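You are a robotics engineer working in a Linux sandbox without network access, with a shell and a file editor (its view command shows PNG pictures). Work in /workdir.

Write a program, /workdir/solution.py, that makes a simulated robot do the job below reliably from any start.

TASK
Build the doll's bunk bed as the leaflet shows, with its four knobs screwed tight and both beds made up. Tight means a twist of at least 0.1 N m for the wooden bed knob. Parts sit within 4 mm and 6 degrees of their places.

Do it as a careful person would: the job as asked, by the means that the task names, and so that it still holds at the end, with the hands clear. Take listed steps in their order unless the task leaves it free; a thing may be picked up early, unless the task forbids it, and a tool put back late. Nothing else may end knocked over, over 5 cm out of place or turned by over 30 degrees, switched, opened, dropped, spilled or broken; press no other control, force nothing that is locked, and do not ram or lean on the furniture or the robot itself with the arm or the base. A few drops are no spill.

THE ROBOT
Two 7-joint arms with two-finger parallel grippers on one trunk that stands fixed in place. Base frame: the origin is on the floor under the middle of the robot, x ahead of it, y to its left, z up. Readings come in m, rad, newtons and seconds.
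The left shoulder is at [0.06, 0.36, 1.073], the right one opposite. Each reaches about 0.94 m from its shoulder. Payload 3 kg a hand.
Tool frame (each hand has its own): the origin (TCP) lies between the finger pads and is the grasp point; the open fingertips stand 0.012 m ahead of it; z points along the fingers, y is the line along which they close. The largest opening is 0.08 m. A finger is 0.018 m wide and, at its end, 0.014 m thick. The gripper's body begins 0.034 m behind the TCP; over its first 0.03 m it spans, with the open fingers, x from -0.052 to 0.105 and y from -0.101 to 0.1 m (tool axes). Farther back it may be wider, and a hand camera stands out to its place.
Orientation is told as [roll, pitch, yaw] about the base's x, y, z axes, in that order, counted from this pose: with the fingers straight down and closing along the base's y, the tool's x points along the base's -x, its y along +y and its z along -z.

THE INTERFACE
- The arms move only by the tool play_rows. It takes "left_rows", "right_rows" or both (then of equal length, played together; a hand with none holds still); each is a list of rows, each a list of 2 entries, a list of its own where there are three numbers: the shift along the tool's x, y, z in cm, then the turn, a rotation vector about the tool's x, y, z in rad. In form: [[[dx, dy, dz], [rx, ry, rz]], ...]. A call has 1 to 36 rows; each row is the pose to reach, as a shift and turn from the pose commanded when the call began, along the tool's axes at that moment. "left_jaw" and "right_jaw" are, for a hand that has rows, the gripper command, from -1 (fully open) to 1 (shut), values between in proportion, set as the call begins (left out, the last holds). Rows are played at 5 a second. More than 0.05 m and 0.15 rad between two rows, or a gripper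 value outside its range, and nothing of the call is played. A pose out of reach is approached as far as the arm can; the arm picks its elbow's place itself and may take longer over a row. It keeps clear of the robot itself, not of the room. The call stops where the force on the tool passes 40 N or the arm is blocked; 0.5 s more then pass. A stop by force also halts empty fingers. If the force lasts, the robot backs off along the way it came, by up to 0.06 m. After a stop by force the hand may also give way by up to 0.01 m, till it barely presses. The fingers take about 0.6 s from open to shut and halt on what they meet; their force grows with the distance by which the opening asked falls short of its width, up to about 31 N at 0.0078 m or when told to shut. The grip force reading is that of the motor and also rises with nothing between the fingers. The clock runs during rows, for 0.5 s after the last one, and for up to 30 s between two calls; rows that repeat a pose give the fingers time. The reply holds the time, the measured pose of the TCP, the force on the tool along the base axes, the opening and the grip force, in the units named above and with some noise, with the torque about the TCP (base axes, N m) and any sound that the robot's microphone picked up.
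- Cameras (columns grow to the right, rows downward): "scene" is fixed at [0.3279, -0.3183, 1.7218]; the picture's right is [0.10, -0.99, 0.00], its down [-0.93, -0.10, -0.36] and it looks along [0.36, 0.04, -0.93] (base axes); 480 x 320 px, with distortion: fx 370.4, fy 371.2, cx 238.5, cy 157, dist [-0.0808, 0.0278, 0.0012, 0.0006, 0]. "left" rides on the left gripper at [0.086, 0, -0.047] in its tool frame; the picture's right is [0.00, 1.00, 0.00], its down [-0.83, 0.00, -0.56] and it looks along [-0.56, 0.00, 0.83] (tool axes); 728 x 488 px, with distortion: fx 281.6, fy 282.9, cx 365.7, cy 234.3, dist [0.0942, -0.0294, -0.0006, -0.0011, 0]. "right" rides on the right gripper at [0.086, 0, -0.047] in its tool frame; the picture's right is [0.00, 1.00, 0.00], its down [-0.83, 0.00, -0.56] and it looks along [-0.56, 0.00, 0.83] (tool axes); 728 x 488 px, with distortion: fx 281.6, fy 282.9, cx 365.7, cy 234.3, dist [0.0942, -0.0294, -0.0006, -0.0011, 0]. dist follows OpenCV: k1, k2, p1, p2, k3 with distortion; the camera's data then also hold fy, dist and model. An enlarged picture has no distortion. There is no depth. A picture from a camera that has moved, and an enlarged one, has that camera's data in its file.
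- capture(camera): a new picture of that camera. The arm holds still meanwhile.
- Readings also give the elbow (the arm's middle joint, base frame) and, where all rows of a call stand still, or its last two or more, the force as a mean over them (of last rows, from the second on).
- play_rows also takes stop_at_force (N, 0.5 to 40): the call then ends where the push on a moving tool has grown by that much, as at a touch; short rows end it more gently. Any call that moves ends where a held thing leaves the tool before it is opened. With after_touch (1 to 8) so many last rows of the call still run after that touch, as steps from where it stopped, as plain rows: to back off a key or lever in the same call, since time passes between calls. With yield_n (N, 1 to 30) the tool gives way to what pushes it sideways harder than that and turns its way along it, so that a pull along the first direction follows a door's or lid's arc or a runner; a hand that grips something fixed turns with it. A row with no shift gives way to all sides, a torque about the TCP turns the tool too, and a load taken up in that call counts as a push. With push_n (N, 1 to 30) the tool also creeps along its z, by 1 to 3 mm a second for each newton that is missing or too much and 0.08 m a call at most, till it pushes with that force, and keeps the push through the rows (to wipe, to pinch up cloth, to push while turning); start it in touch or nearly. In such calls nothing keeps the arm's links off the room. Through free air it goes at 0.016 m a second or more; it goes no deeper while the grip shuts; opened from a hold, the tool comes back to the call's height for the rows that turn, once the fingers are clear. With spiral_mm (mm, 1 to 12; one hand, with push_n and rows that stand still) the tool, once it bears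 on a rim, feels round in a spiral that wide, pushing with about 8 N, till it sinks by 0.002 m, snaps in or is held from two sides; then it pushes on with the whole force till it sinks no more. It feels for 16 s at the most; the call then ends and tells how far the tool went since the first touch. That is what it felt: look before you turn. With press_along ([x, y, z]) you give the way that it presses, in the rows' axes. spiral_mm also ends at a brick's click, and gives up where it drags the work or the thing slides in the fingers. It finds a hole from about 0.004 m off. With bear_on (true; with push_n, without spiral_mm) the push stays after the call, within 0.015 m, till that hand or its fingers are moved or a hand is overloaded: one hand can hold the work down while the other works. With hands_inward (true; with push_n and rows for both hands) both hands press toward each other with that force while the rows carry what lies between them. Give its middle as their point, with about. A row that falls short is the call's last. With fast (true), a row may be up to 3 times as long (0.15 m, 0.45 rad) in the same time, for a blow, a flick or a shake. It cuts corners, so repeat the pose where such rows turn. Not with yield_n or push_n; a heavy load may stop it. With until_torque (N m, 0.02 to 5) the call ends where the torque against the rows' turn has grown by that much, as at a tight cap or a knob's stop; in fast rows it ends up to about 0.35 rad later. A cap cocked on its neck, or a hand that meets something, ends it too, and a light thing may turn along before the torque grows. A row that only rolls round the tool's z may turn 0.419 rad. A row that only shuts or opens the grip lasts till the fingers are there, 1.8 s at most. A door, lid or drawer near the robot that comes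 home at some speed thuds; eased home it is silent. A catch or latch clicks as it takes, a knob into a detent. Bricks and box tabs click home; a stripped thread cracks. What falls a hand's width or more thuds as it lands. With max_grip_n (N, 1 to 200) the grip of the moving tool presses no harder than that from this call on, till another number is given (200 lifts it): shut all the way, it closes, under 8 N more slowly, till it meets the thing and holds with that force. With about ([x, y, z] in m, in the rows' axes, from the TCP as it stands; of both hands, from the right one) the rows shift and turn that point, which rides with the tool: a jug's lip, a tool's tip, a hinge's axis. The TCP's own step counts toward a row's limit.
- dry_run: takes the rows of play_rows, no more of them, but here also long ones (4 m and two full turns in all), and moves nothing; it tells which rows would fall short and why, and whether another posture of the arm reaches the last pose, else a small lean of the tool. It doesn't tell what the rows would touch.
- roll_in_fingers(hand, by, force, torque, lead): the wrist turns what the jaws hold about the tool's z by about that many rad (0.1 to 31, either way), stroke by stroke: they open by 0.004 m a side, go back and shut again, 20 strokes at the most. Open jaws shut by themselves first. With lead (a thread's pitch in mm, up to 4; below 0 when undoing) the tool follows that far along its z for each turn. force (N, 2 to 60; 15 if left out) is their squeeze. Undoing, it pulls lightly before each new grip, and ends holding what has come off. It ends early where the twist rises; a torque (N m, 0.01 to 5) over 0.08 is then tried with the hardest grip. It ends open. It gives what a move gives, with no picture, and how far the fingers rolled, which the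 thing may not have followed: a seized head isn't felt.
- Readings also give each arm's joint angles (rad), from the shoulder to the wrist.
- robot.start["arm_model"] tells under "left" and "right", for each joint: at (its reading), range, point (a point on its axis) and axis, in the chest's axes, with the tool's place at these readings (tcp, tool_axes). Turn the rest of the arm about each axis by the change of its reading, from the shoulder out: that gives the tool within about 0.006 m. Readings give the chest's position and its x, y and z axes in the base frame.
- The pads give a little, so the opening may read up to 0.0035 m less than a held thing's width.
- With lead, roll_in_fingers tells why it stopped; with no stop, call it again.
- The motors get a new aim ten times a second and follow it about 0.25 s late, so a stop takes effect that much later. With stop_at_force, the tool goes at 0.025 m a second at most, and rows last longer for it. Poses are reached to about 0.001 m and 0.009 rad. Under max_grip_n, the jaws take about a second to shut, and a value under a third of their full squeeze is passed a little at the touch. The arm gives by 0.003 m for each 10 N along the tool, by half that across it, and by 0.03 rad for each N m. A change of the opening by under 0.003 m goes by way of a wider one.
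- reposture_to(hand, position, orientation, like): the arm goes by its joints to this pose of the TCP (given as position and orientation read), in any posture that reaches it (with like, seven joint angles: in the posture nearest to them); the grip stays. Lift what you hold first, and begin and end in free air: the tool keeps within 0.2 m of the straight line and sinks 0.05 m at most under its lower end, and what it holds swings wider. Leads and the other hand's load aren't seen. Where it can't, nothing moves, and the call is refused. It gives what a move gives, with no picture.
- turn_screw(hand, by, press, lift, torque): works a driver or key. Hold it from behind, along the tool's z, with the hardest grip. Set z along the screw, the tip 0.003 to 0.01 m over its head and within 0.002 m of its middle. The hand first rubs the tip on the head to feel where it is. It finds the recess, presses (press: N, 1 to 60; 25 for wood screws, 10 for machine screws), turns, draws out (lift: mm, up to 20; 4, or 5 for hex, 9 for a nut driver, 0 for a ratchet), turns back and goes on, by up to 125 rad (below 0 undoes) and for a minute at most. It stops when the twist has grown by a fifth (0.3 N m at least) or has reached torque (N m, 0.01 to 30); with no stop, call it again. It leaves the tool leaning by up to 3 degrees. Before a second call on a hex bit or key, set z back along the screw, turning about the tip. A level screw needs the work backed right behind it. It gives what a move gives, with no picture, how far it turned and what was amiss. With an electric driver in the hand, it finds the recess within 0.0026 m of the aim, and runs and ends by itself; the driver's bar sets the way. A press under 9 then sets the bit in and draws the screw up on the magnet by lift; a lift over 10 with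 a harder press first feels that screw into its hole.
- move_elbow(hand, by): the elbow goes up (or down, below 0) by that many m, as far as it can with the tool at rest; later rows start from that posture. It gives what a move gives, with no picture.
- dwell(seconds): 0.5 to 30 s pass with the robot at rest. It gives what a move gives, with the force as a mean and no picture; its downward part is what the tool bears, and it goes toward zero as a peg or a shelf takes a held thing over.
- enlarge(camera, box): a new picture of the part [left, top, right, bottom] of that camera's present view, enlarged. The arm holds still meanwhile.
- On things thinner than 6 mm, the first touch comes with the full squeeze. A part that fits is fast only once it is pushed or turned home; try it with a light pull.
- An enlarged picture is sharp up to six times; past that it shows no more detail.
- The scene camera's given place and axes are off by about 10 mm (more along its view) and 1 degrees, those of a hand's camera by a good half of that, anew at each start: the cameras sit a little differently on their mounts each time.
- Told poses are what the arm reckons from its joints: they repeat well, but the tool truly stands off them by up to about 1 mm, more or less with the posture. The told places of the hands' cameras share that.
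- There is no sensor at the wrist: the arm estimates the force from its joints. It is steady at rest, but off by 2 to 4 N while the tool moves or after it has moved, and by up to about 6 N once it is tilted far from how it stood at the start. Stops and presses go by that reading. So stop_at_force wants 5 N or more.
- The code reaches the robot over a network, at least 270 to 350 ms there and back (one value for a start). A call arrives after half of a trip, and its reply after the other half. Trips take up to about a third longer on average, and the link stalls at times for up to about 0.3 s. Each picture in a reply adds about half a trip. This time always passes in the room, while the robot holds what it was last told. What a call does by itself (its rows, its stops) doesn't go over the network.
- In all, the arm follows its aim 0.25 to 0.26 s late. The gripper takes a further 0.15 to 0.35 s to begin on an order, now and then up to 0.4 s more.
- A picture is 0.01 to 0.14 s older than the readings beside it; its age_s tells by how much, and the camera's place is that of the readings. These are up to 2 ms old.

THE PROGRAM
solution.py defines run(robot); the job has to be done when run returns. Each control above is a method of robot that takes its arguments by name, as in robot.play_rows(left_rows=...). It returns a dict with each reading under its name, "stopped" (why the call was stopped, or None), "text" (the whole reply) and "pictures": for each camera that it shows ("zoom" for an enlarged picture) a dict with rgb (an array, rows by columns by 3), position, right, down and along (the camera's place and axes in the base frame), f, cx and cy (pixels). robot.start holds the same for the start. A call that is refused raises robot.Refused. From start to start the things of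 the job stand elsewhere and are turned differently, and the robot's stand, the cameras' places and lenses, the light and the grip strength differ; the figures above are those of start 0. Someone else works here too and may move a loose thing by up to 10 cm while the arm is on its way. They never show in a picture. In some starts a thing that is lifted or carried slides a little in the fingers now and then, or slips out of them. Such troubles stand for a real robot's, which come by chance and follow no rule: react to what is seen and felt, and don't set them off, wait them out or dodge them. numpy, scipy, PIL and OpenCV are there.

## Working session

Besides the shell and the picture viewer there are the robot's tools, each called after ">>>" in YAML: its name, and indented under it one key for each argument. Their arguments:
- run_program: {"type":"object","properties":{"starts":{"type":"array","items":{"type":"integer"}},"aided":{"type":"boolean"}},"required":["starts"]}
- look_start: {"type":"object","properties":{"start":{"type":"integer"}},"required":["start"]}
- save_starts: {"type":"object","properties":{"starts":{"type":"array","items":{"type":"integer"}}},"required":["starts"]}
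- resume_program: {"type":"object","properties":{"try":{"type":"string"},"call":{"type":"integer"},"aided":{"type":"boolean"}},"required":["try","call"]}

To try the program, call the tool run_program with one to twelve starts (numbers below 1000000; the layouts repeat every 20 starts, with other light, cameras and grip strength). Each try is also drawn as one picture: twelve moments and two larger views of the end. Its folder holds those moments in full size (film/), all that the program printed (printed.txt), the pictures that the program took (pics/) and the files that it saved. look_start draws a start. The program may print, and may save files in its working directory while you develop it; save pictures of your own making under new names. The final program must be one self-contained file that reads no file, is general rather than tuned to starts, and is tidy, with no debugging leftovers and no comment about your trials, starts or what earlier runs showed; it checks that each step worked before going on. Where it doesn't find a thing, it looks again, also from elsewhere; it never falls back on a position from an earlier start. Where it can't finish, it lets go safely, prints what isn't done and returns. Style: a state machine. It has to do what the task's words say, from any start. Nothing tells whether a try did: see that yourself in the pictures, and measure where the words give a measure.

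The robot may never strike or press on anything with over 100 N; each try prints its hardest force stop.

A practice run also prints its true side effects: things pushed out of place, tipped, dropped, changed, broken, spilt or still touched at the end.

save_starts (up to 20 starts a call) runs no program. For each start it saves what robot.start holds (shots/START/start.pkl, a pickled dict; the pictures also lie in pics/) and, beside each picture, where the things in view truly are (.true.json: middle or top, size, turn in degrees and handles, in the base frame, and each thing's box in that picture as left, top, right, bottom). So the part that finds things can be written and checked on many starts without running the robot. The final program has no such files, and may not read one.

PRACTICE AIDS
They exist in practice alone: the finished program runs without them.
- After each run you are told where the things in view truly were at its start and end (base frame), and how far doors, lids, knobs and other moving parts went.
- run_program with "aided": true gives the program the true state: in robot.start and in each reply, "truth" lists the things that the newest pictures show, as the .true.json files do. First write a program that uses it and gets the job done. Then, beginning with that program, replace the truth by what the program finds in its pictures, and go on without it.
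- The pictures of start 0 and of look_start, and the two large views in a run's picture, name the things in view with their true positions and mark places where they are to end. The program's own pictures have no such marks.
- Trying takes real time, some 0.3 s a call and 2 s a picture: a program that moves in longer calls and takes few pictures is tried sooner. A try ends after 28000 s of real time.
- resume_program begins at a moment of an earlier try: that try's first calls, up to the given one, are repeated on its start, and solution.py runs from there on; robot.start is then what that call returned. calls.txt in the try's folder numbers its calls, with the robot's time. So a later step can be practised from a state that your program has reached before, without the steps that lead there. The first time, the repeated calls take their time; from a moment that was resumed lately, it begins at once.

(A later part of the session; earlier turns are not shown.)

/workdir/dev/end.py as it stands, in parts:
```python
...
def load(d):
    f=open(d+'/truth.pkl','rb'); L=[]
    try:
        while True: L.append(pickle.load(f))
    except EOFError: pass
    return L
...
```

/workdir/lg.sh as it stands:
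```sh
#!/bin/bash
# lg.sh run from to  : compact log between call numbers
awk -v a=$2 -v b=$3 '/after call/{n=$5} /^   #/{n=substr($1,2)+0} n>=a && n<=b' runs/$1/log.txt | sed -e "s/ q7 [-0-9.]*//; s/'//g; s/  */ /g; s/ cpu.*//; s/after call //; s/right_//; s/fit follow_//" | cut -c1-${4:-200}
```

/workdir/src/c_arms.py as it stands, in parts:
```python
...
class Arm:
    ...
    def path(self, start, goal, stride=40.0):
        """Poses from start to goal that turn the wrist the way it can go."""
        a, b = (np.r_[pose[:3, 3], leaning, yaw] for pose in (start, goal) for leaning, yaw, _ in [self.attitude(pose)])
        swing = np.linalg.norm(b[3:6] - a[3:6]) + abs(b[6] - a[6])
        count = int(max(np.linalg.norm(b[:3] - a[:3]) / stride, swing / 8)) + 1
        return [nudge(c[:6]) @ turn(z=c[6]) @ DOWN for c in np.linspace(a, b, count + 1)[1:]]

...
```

```bash
cd /workdir && ls runs | tr '\n' ' '; for d in runs/01[4-8]*; do echo "$d: $(cat $d/printed.txt | wc -l)"; done; tail -c 2500 runs/016*/printed.txt; tail -c 2500 runs/017*/printed.txt
```

```text
002_start1 003_start0 004_start0 005_start0 006_start0 007_start0 008_start0 009_start0 010_start0 011_start0 012_start1 012_start16 012_start17 012_start2 012_start3 012_start4 013_start0 014_start0 014_start1 014_start2 015_start3 015_start4 015_start5 016_start3 017_start3 018_start3 019_start26 019_start27 019_start28 019_start29 019_start30 019_start31 019_start32 019_start33 019_start34 019_start35 019_start38 019_start39 020_start40 020_start41 020_start42 020_start43 020_start44 020_start45 020_start46 020_start47 020_start48 020_start49 020_start50 020_start51 runs/014_start0: 3
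runs/014_start1: 3
runs/014_start2: 3
runs/015_start3: 4
runs/015_start4: 4
runs/015_start5: 4
runs/016_start3: 3
runs/017_start3: 2
runs/018_start3: 2
check: the knob does not sit right
choose: there is no way to take the knob
t 539.0 calls 232 cpu 35
tighten_knobs: the fingers missed a knob
t 579.1 calls 243 cpu 9
```

```bash
cd /workdir && python dev/tw.py 018 3; grep -n "def tighten(" -A32 runs/018_start3/solution.py | sed -n 14,34p; ls runs/00[5-9]* runs/01[01]* | grep -v -E '^(v|s)[0-9]' | tr '\n' ' '
```

```text
1342-        for stroke in range(7):
1343-            arm.set_fingers(0, max_grip_n=200)
1344-            if abs(arm.opening - 21.3) > 2.5:
1345-                raise Trouble("the fingers missed a knob")
1346-            arm.roll(-4, stride=2.1)
1347-            arm.play([(0, 0, 3, 0, 0, 0)])
1348-            stopped = arm.roll(STROKE - 5, STROKE_SINK, stride=14, until_torque=TIGHT)
1349-            arm.set_fingers(KNOB_OPENING)
1350-            arm.move(arm.upright(grip[:3, 3], arm.attitude(arm.pose)[2]))
1351-            if stopped or stroke > 3:
1352-                reply = arm.call("roll_in_fingers", hand=arm.side, by=1.5, force=30, torque=TIGHT)
1353-                if "rose to the torque" in (reply["stopped"] or ""):
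1354-                    knob.pose = shift(*seat)
1355-                    return
1356-            arm.roll(arm.attitude(arm.pose)[2] - WRIST_RANGE)
1357-            arm.move(grip)
1358-        raise Trouble("a knob does not get tight")
1359-
1360-    def tighten_knobs(self):
1361-        """One hand keeps the bed from turning while the other tightens the two knobs at the far end."""
runs/005_start0: calls.txt film film.png m0.pkl m0.png m1.pkl m1.png m2.pkl m2.png m3.pkl m3.png m4.pkl m4.png m4z.pkl m4z.png p0.pkl p0.png p1.pkl p1.png p2.pkl p2.png p3.pkl p3.png p3z.pkl p3z.png pics printed.txt q0.pkl q0.png q0z.pkl q0z.png q1.pkl q1.png q1z.pkl q1z.png q2.pkl q2.png q2z.pkl q2z.png q3.pkl q3.png q3z.pkl q3z.png q4.pkl q4.png q4z.pkl q4z.png solution.py  runs/006_start0: calls.txt film film.png pics printed.txt q-89-8.pkl q-89-8.png q-89-8z.pkl q-89-8z.png q89-8.pkl q89-8.png q89-8z.pkl q89-8z.png q8968.pkl q8968.png q8968z.pkl q8968z.png r-89-8.pkl r-89-8.png r-89-8z.pkl r-89-8z.png r89-8.pkl r89-8.png r89-8z.pkl r89-8z.png r8968.pkl r8968.png r8968z.pkl r8968z.png solution.py  runs/007_start0: calls.txt f0.pkl f0.png f1.pkl f1.png f2.pkl f2.png f3.pkl f3.png f4.pkl f4.png f4z.pkl f4z.png film film.png k0.pkl k0.png k0z.pkl k0z.png k1.pkl k1.png k1z.pkl k1z.png k2.pkl k2.png k2z.pkl k2z.png k3.pkl k3.png k3z.pkl k3z.png pics printed.txt solution.py  runs/008_start0: calls.txt dummy.pkl dummy.png film film.png h0.pkl h0.png h0z.pkl h0z.png h1.pkl h1.png h1z.pkl h1z.png k0.pkl k0.png k0z.pkl k0z.png k1.pkl k1.png k1z.pkl k1z.png k2.pkl k2.png k2z.pkl k2z.png k3.pkl k3.png k3z.pkl k3z.png k40.pkl k40.png k40z.pkl k40z.png k41.pkl k41.png k41z.pkl k41z.png k42.pkl k42.png k42z.pkl k42z.png pics printed.txt solution.py  runs/009_start0: calls.txt film film.png k4.pkl k4.png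 k4z.pkl k4z.png l0.pkl l0.png pics printed.txt solution.py  runs/010_start0: calls.txt end.pkl end.png endz.pkl endz.png film film.png g0.pkl g0.png g1.pkl g1.png g2.pkl g2.png k2.pkl k2.png k2z.pkl k2z.png l0.pkl l0.png l0z.pkl l0z.png l1.pkl l1.png l2.pkl l2.png l2z.pkl l2z.png l3.pkl l3.png l3z.pkl l3z.png m2.pkl m2.png pics printed.txt solution.py  runs/011_start0: calls.txt film film.png pics printed.txt solution.py Traceback (most recent call last):
  File "/workdir/dev/tw.py", line 25, in <module>
    for s in sys.argv[2:]: seq(f'/workdir/runs/{sys.argv[1]}_start{s}')
                           ~~~^^^^^^^^^^^^^^^^^^^^^^^^^^^^^^^^^^^^^^^^^
  File "/workdir/dev/tw.py", line 5, in seq
    L={n:T for n,t,T in load(d)}; on=False; out=[]; line=''
                        ~~~~^^^
  File "/workdir/dev/end.py", line 3, in load
    f=open(d+'/truth.pkl','rb'); L=[]
FileNotFoundError: [Errno 2] No such file or directory: '/workdir/runs/018_start3/truth.pkl'
```

```bash
cd /workdir && grep -B7 -A1 "TROUBLE the left hand did not arrive" runs/020_start45/log.txt | sed -e "s/'//g; s/  */ /g; s/ cpu.*//" | cut -c1-330; echo; grep -B6 "TROUBLE the fingers missed a knob" runs/020_start49/log.txt | sed -e "s/'//g; s/  */ /g; s/ cpu.*//" | cut -c1-300;  for s in 40 42 49; do grep -m1 -B2 "stops so far: 1" runs/020_start$s/log.txt | sed -e "s/'//g; s/  */ /g; s/ cpu.*//" | cut -c1-220; done; grep -m1 -B2 "stops so far: 2" runs/020_start40/log.txt | sed -e "s/'//g; s/  */ /g; s/ cpu.*//" | cut -c1-220
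```

```text
 #288 t=742.3 r roll_in_fingers {hand: right, by: 1.0, force: 28, torque: 0.13} [ 91.9 62.9 149.9] wr -19 q7 -0.572 w 33.2 g 0.0 F [0.3, 2.8, 2.0] Tz -0.02 the twist at the wrist rose to the torque asked for [fingers rolled: 0.297, strokes: 2]
 #289 t=744.0 r 1 {right_jaw: 0.2} [ 91.8 63.2 149.4] wr -19 q7 -0.571 w 32.4 g 0.0 F [1.2, 2.7, 1.9] Tz -0.13 
 #290 t=745.9 r 5 {} [ 91.6 62.6 188.8] wr -19 q7 -0.56 w 32.4 g 0.0 F [-1.5, 2.7, 1.5] Tz -0.07 
 #291 t=747.9 l 5 {} [-82.4 35. 185.5] wr 39 q7 -0.216 w 0.0 g 31.4 F [0.4, 3.8, -1.7] Tz -0.07 
 #292 t=748.9 l 1 {} [-81.2 36.1 191.8] wr 39 q7 -0.22 w 0.0 g 31.2 F [-0.2, 2.3, -1.0] Tz -0.03 
 #293 t=751.4 l 12 {} [-116.9 36.6 187. ] wr 75 q7 0.419 w 0.0 g 31.1 F [0.9, 2.0, 1.6] Tz -0.03 [left hand out of reach, approached as far as the arm can: row 8 (row 8: the arm would meet the other arm; short by 0.004 m and 0.087 rad)]
 #294 t=752.4 l 3 {} [-116.7 36.7 187.3] wr 75 q7 0.417 w 0.0 g 32.2 F [0.8, 1.6, 1.7] Tz -0.09 [left hand out of reach, approached as far as the arm can: row 1 (row 1: the arm would meet the other arm; short by 0.005 m and 0.087 rad)]
TROUBLE the left hand did not arrive: it fell short
== recover after call 294 step mattress/4

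 #328 t=838.2 l 1 {} [-92.7 4.2 147.4] wr 150 q7 1.676 w 32.0 g 0.1 F [0.1, 1.1, -1.4] Tz 0.01 [stops so far: 1, the hardest at 40 N]
 #329 t=840.3 l 1 {max_grip_n: 28, left_jaw: 1.0} [-92.9 4.4 147.9] wr 150 q7 1.677 w 0.0 g 8.8 F [3.1, -0.9, -2.6] Tz 0.08 stopped in row 1 (left hand): the held thing left the tool; the commanded pose is now the measured one [stops so far: 1, the hardest at 40 N]
 #330 t=841.8 l 1 {left_jaw: 0.2} [-93. 5.2 148.1] wr 150 q7 1.677 w 32.0 g 0.1 F [1.5, 0.3, -1.0] Tz -0.03 [stops so far: 1, the hardest at 40 N]
 #331 t=843.6 l 5 {} [-92.7 4.7 189.7] wr 150 q7 1.688 w 32.0 g 0.1 F [1.0, -0.5, -3.4] Tz -0.05 [stops so far: 1, the hardest at 40 N]
 #332 t=845.5 r 5 {} [ 79.8 32.2 182.6] wr 77 q7 -2.215 w 0.8 g 0.1 F [-0.9, 1.0, -0.4] Tz 0.02 [stops so far: 1, the hardest at 40 N]
 #333 t=846.5 r 1 {} [ 80.6 32.2 188.6] wr 78 q7 -2.222 w 0.8 g 0.0 F [-0.6, 1.3, -1.6] Tz 0.15 [stops so far: 1, the hardest at 40 N]
TROUBLE the fingers missed a knob
 #29 t=71.2 r 5 {stop_at_force: 6} [ 0.4 29.8 44.4] wr 76 q7 -1.754 w 55.7 g 8.4 F [1.3, 0.4, 0.0] Tz 0.27 
== release after call 29 step mattress/15
 #30 t=72.5 r 1 {right_jaw: -0.7} [ 0.4 29.8 44.3] wr 76 q7 -1.754 w 67.8 g 0.0 F [-0.6, 0.3, -0.4] Tz 0.24 stopped in row 1 (right hand): the force on the tool passed its limit at 40 N (the readings are from after the s
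 #29 t=76.0 r 5 {stop_at_force: 6} [ 0.3 29.8 44.2] wr 75 q7 -1.716 w 55.9 g 9.4 F [-0.8, 0.4, 2.6] Tz 0.1 
== release after call 29 step mattress/15
 #30 t=77.2 r 1 {right_jaw: -0.7} [ 0.1 29.4 44.3] wr 75 q7 -1.714 w 63.1 g 0.1 F [-1.4, -1.1, -0.4] Tz 0.07 stopped in row 1 (right hand): the force on the tool passed its limit at 40 N (the readings are from after the 
 #295 t=744.1 r 1 {} [ 88.8 69.2 147.7] wr 0 q7 -0.813 w 32.0 g 0.0 F [-0.7, 0.7, -0.7] Tz 0.22 
 #296 t=745.8 r 1 {max_grip_n: 28, right_jaw: 1.0} [ 89.6 68.8 147.9] wr 0 q7 -0.815 w 20.8 g 24.9 F [-0.2, 0.7, -0.5] Tz 0.23 
 #297 t=753.2 r roll_in_fingers {hand: right, by: 1.0, force: 28, torque: 0.13} [ 89.9 69.2 147.7] wr -7 q7 -0.705 w 20.0 g 25.7 F [-1.7, 0.1, -0.4] Tz 0.09 the force on the tool passed its limit at 40 N (the readings ar
 #156 t=322.9 r 1 {} [-280.7 45.3 48.4] wr 49 q7 -1.374 w 40.3 g 0.2 F [-0.3, -0.2, 1.3] Tz 0.28 [stops so far: 1, the hardest at 40 N]
 #157 t=325.5 r 9 {stop_at_force: 8} [-279.9 44.2 12.6] wr 49 q7 -1.335 w 40.3 g 0.1 F [-1.9, -0.4, -0.6] Tz 0.39 [stops so far: 1, the hardest at 40 N]
 #158 t=326.7 r 1 {max_grip_n: 200, right_jaw: 1.0} [-279.8 44.3 12.8] wr 49 q7 -1.342 w 34.7 g 0.2 F [-1.5, 1.2, -1.8] Tz 0.22 stopped in row 1 (right hand): the force on the tool passed its limit at 40 N (the readings 
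```

```bash
cd /workdir && for s in 40 42 43 44 45 46 47 48 49 50 51; do echo "$s: $(awk '/== align/{f=/guard/} /== (recover|seat)/{f=0} f' runs/020_start$s/log.txt | grep 'follow_bed' | sed -e 's/.*v\[/v/; s/\] sup//; s/ \[.*//' | tr '\n' ' ')"; done; tail -32 runs/020_start43/log.txt | sed -e "s/ q7 [-0-9.]*//; s/'//g; s/  */ /g; s/ cpu.*//; s/right_//" | cut -c1-170
```

```text
40: v457 0.57 v466 0.60 v469 0.68 
42: v478 0.59 v487 0.68 v490 0.75 
43: v441 0.63 v450 0.68 v453 0.60 
44: v448 0.60 v457 0.63 v460 0.67 
45: v426 0.55 v435 0.64 v438 0.70 
46: v436 0.51 v445 0.50 v454 0.49 v463 0.64 v466 0.47 v475 0.49 
47: v417 0.54 v426 0.59 v429 0.72 
48: v443 0.66 v446 0.73 
49: v464 0.57 v473 0.59 v476 0.70 v478 0.72 
50: v423 0.48 v432 0.52 v441 0.48 v450 0.52 v459 0.52 
51: v426 0.68 v429 0.77 
 #442 t=1085.3 r 5 {} [-22.4 0.9 218.3] wr 72 w 6.4 g 25.8 F [-1.2, 0.3, -1.6] Tz -0.15 
 #443 t=1089.1 r 15 {} [-229. -11.6 300.7] wr -35 w 6.4 g 26.0 F [0.0, -0.8, -0.9] Tz -0.01 
 TRUE held guard rail off in tool [-0.9 0.2 -0.5] tilt 16 yaw -135.0
 #445 t=1092.1 r 8 {} [ 0.6 -12.2 301. ] wr -13 w 6.4 g 26.3 F [-1.9, 0.3, -0.1] Tz -0.04 
 TRUE held guard rail off in tool [-1.6 0.6 -0.4] tilt 16 yaw -135.0
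 #447 t=1094.8 r 7 {} [190.6 -11.9 300.1] wr 0 w 6.4 g 26.2 F [-2.2, 0.5, -0.3] Tz 0.08 
 TRUE held guard rail off in tool [-1.7 0.4 -1.4] tilt 16 yaw -135.0
 fit follow_bed lower frame v[444, 446, 448] sup 0.90 [ 2.9 34.3 -0.8 0. 0. -3.5] moved [-0.2 -0.3 0. 0. 0. -0.2]
== carry after call 448 step guard rail/1
 #449 t=1099.6 r 15 {} [-23.4 0.6 202.9] wr 71 w 6.4 g 26.2 F [-2.3, -1.1, 0.4] Tz 0.02 
== align after call 449 step guard rail/1
 TRUE held guard rail off in tool [-0.6 -0.1 -0.8] tilt 0 yaw -49.0
 held guard rail v[450] sup 0.69 [-23.1 1.1 165.5 -0.1 0. -3.5] slid [ 0. -0.1 0.1] [ 0. -0.2 0.1]
 fit follow_bed upper frame v[450] sup 0.68 [ 3.2 34.7 114. 0. 0. -3.2] moved [ 0.3 0.4 -0.2 0. 0. 0.3]
 #451 t=1102.1 r 1 {} [-23.2 0.6 202.8] wr 72 w 6.4 g 26.1 F [-1.9, -0.4, 0.2] Tz -0.05 
 #452 t=1104.5 r 8 {stop_at_force: 8} [-23. 0.4 173.5] wr 72 w 6.4 g 26.1 F [-1.6, 0.7, 0.7] Tz 0.13 
 TRUE held guard rail off in tool [-1. -0.2 -0.4] tilt 0 yaw -48.0
 held guard rail v[453] sup 0.85 [-24.6 1.3 134.2 0. 2.2 -3.1] slid [-1.3 -0.4 1.9] [ 0. -2.2 -0. ]
 fit follow_bed upper frame v[453] sup 0.60 [ 4.2 36. 113.9 0. 0. -4.6] moved [ 0.9 1.4 -0.3 0. 0. -1.4]
== seat after call 453 step guard rail/1
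 #454 t=1107.8 r 7 {stop_at_force: 6} [-22.1 3. 169.4] wr 70 w 6.4 g 26.0 F [-3.0, -1.0, -0.8] Tz -0.1 stopped in row 5 (right hand): the force on the tool changed by as 
 #455 t=1110.6 r 10 {push_n: 9} [-21.3 2.8 167.2] wr 70 w 6.4 g 25.9 F [-2.1, 0.5, 9.0] Tz -0.17 
 #456 t=1125.5 r 10 {push_n: 9, spiral_mm: 2.5} [-20.5 2.3 160.9] wr 71 w 6.4 g 25.6 F [-1.5, 0.4, 1.0] Tz 0.01 stopped in row 10 (right hand): it sank and bears again, o
== release after call 456 step guard rail/1
 #457 t=1127.2 r 1 {jaw: 0.6} [-20.5 2.3 160.9] wr 71 w 16.4 g 0.1 F [-2.0, 0.0, -0.8] Tz -0.04 
 #458 t=1129.0 r 5 {} [-20.6 2. 192.8] wr 71 w 16.4 g 0.0 F [-2.6, 0.6, -1.5] Tz -0.09 
== check after call 458 step guard rail/1
 fit follow_bed upper frame v[459] sup 0.64 [ 3.9 35.1 114. 0. 0. -2. ] moved [-0.2 -0.9 -0.1 0. 0. 2.6]
 fit sits_right guard rail v[459] sup 0.82 [-21.2 2.3 120.1 -0.8 0. -3. ] moved [ 0. 1.3 0.1 -0.8 0. -1. ]
== choose after call 459 step None/0
== finish after call 459 step None/0
 #460 t=1135.0 r 22 {} [ -49.4 -370.7 373.4] wr -28 w 16.4 g 0.1 F [-1.5, 1.5, -0.8] Tz 0.0 
```

```bash
cd /workdir && cat dev/sh.py; python dev/sh.py m1 2 020_start50:423j 020_start43:453j 020_start43:459j 020_start47:429j
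```

```text
# sh.py out cols run:n ...   raw pictures (turned upright)
import sys,pickle,cv2,numpy as np,os
ims=[]
for a in sys.argv[3:]:
    run,n=a.split(':'); j=n.endswith('j'); n=int(n.rstrip('j'))
    if j: im=cv2.imread(f'/workdir/runs/{run}/v{n:03d}.jpg')
    else: im=cv2.imdecode(pickle.load(open(f'/workdir/runs/{run}/v{n:03d}.pkl','rb'))['pic']['rgb'],1)[::-1,::-1,::-1]
    im=cv2.resize(np.ascontiguousarray(im),(728,488)); cv2.putText(im,a,(5,18),0,0.6,(0,255,255),1); ims.append(im)
c=int(sys.argv[2])
while len(ims)%c: ims.append(ims[0]*0)
cv2.imwrite(f'/workdir/pics/{sys.argv[1]}.png',np.vstack([np.hstack(ims[i:i+c]) for i in range(0,len(ims),c)]))
```

View /workdir/pics/m1.png

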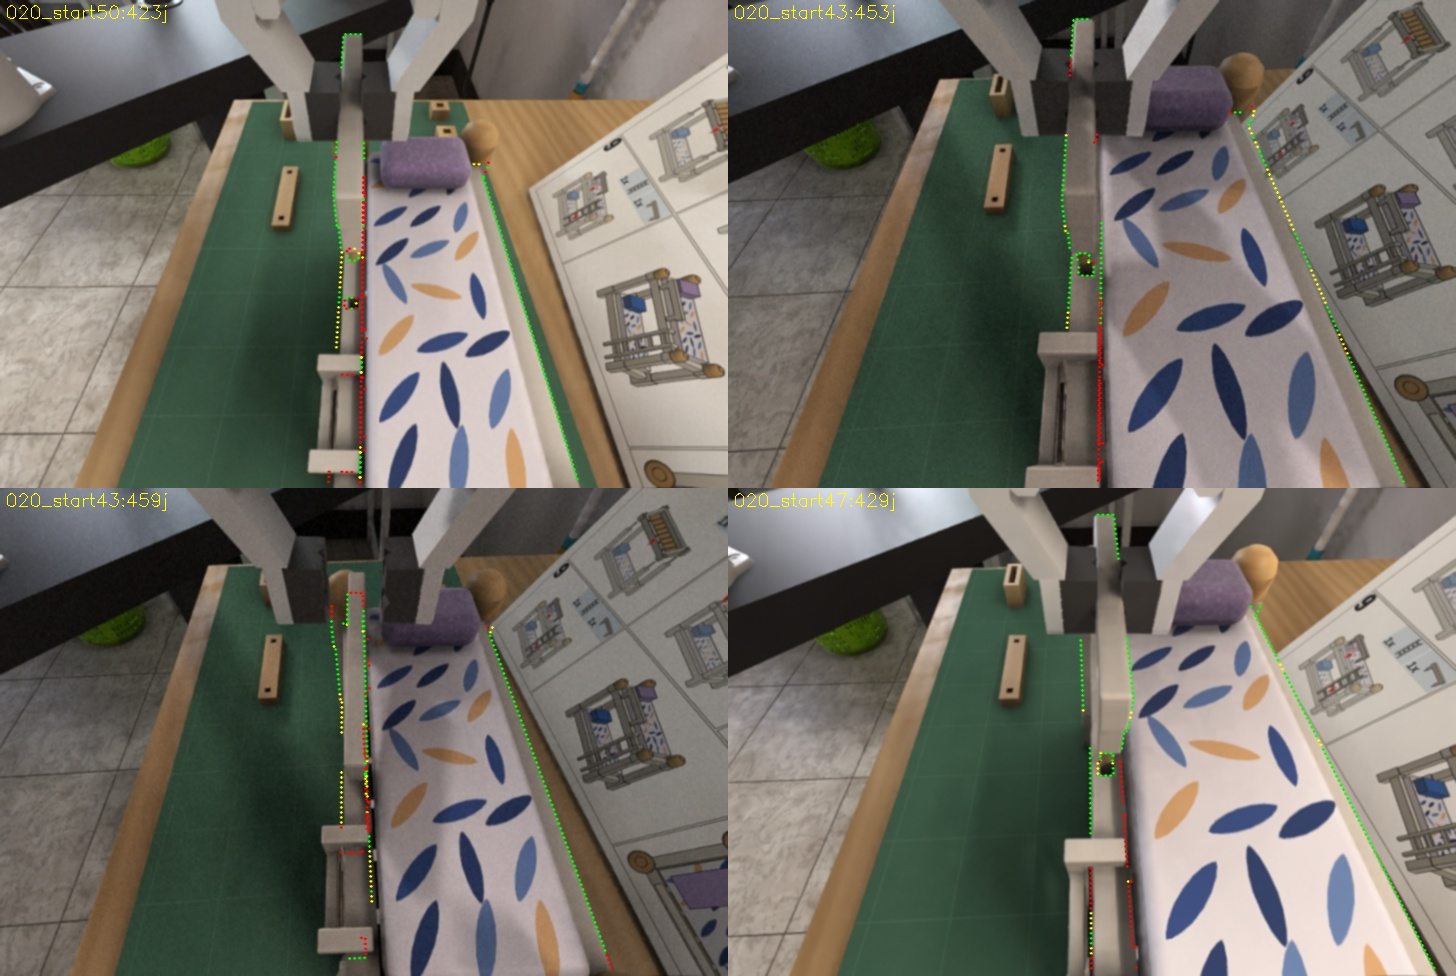

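```bash
cd /workdir && c(){ sed -e "s/ q7 [-0-9.]*//; s/'//g; s/  */ /g; s/ cpu.*//; s/right_//; s/; the commanded.*//; s/Tz [-0-9.]*//" | cut -c1-165; }; for s in 42 43 46 48; do echo "--- $s"; grep -m1 -B4 -E "TROUBLE.*(slipped|left the tool)" runs/020_start$s/log.txt | c;  awk '/TROUBLE.*(slipped|left the tool)/{f=1} f' runs/020_start$s/log.txt | awk '/== grasp/{exit} /match|TROUBLE|== approach/' | c; done; python - <<'E'
import sys; sys.path.insert(0,'/workdir/dev'); from end import load
L=load('/workdir/runs/020_start49')
for n,t,T in L:
    if n in (322,326,327,328,329,330,331):
        print(n,[(x['name'][-5:],x['centre'],x['yaw']) for x in T if 'upper' in x['name'] or ('knob' in x['name'] and x['centre'][0]<0.62)])
print([x for x in L[0][2] if 'leaflet' in x['name']] or [x for n,t,T in L for x in T if 'leaflet' in x['name']][0])
E
./lg.sh 020_start49 320 329 150
```

```text
--- 42
 #110 t=221.2 r 8 {stop_at_force: 8} [236.8 61.4 18.1] wr 89 w 25.5 g 0.0 F [-1.4, 0.3, 4.6]  [stops so far: 1, the hardest at 40 N]
 #111 t=222.9 r 1 {max_grip_n: 200, jaw: 1.0} [237.3 60.7 18.3] wr 89 w 9.5 g 19.8 F [1.2, -0.3, 4.2]  [stops so far: 1, the hardest at 40 N]
 #112 t=224.6 r 4 {} [237.2 60.3 46.9] wr 89 w 0.0 g 15.8 F [-0.4, -0.3, 0.3]  [stops so far: 1, the hardest at 40 N]
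== carry after call 112 step upper frame/9
TROUBLE the upper frame slipped out of the fingers
TROUBLE the upper frame slipped out of the fingers
TROUBLE the right hand did not arrive: stopped in row 1 (right hand): the held thing left the tool
 match upper frame 0.65 0.91 [ 260.1 96.2 -0.9 -0. -0. -179.9]
== approach after call 120 step upper frame/9
--- 43
 #392 t=993.3 r 1 {} [ 354.5 -111.2 27. ] wr 14 w 47.8 g 0.1 F [-1.7, 1.0, 1.0]  
 #393 t=994.9 r 4 {stop_at_force: 8} [ 353.3 -109.5 14. ] wr 14 w 47.8 g 0.1 F [-1.3, 0.3, 0.4]  
 #394 t=997.7 r 1 {max_grip_n: 6, jaw: 1.0} [ 353.2 -109.4 14.1] wr 14 w 27.8 g 7.9 F [-2.3, 0.3, 0.7]  
 #395 t=1000.2 r 4 {} [ 353.5 -109.2 43.6] wr 14 w 15.7 g 0.0 F [-2.3, 0.2, -0.4]  stopped in row 4 (right hand): the held thing left the tool
TROUBLE the right hand did not arrive: stopped in row 4 (right hand): the held thing left the tool
TROUBLE the right hand did not arrive: stopped in row 4 (right hand): the held thing left the tool
 match purple pillow 0.77 0.92 [ 354. -110.3 -0.8 0. 0. 179.2]
== approach after call 403 step purple pillow/3
--- 46
 #371 t=976.7 r 1 {} [ 226.6 -109.3 49.6] wr 99 w 78.0 g 0.1 F [-0.2, 0.8, 0.8]  
 #372 t=979.2 r 8 {stop_at_force: 8} [ 225.8 -109.5 19.7] wr 98 w 78.0 g 0.0 F [-0.6, 1.6, 1.4]  
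 #373 t=982.2 r 1 {max_grip_n: 10, jaw: 1.0} [ 225.9 -109.5 19.7] wr 98 w 55.7 g 8.5 F [-1.3, 1.0, 0.1]  
 #374 t=984.8 r 4 {} [ 225.8 -109.1 49.5] wr 98 w 37.9 g 0.1 F [-1.1, 2.1, -2.5]  stopped in row 4 (right hand): the held thing left the tool
TROUBLE the right hand did not arrive: stopped in row 4 (right hand): the held thing left the tool
TROUBLE the right hand did not arrive: stopped in row 4 (right hand): the held thing left the tool
 match mattress 0.84 0.99 [ 225.5 -108.4 -0.7 0. 0. -0.1]
== approach after call 382 step mattress/4
--- 48
 #36 t=84.7 r 8 {stop_at_force: 8} [352.9 -15.5 15.9] wr 99 w 63.7 g 0.1 F [1.8, -0.7, -0.5]  
 #37 t=88.1 r 1 {max_grip_n: 6, jaw: 1.0} [353.1 -15.6 15.9] wr 99 w 43.9 g 5.7 F [1.9, -0.4, -0.2]  
 #38 t=89.7 r 4 {} [353.1 -15.6 46.4] wr 99 w 43.9 g 0.1 F [1.7, -0.5, -0.6]  
== carry after call 38 step blue pillow/14
TROUBLE the blue pillow slipped out of the fingers
TROUBLE the blue pillow slipped out of the fingers
 match blue pillow 0.82 0.93 [352.5 -14.7 -0.2 0. 0. 178.9]
== approach after call 46 step blue pillow/14
322 [('frame', [0.676, -0.191, 0.852], -52.0), (' knob', [0.591, -0.143, 0.872], -19.0)]
326 [('frame', [0.676, -0.191, 0.852], -52.0), (' knob', [0.591, -0.143, 0.872], -19.0)]
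327 [('frame', [0.676, -0.191, 0.852], -52.0), (' knob', [0.591, -0.143, 0.872], -19.0)]
328 [('frame', [0.676, -0.191, 0.852], -52.0), (' knob', [0.591, -0.143, 0.872], -19.0)]
329 [('frame', [0.678, -0.188, 0.852], -54.0), (' knob', [0.595, -0.137, 0.872], -49.0)]
330 [('frame', [0.678, -0.189, 0.853], -54.0), (' knob', [0.594, -0.138, 0.872], -44.0)]
331 [('frame', [0.678, -0.189, 0.853], -54.0), (' knob', [0.594, -0.139, 0.872], -44.0)]
 #320 t=820.1 l 12 {} [-131.2 44.6 183.6] wr 90 w 0.0 g 0.1 F [1.2, -1.8, -2.6] Tz -0.01 [stops so far: 1, the hardest at 40 N]
 #321 t=824.2 r 16 {jaw: 1.0} [ 79.7 30.9 174.6] wr 78 w 0.8 g 0.0 F [-1.4, 0.7, -1.1] Tz 0.16 [stops so far: 1, the hardest at 40 N]
 #322 t=827.0 r 10 {stop_at_force: 6.0} [ 80.5 31.8 145.8] wr 78 w 0.8 g 0.1 F [-1.6, 0.4, -0.4] Tz 0.03 stopped in row 10 (right hand): the force on 
 #323 t=829.0 r 6 {push_n: 10, bear_on: True} [ 80.5 32. 145.7] wr 77 w 0.8 g 0.5 F [-4.5, -0.5, 10.2] Tz 0.06 [stops so far: 1, the hardest at 40 N]
 #324 t=831.9 l 10 {left_jaw: 0.05} [-93.3 4.7 174.3] wr 150 w 38.0 g 0.0 F [1.8, 1.4, -0.7] Tz 0.06 [stops so far: 1, the hardest at 40 N]
 #325 t=832.9 l 1 {} [-92.2 5.4 171. ] wr 150 w 38.0 g 0.1 F [0.0, 0.2, -2.4] Tz -0.03 [stops so far: 1, the hardest at 40 N]
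 #326 t=834.9 l 6 {stop_at_force: 8} [-93.6 4.2 147.3] wr 150 w 38.0 g 0.2 F [2.1, 1.1, 0.0] Tz 0.15 [stops so far: 1, the hardest at 40 N]
 #327 t=837.1 l 5 {left_jaw: 0.2} [-93.6 4. 149.5] wr 150 w 32.0 g 0.1 F [2.9, 0.4, -2.4] Tz 0.02 [stops so far: 1, the hardest at 40 N]
 #328 t=838.2 l 1 {} [-92.7 4.2 147.4] wr 150 w 32.0 g 0.1 F [0.1, 1.1, -1.4] Tz 0.01 [stops so far: 1, the hardest at 40 N]
 #329 t=840.3 l 1 {max_grip_n: 28, left_jaw: 1.0} [-92.9 4.4 147.9] wr 150 w 0.0 g 8.8 F [3.1, -0.9, -2.6] Tz 0.08 stopped in row 1 (left hand): the hTraceback (most recent call last):
  File "<stdin>", line 6, in <module>
IndexError: list index out of range
```

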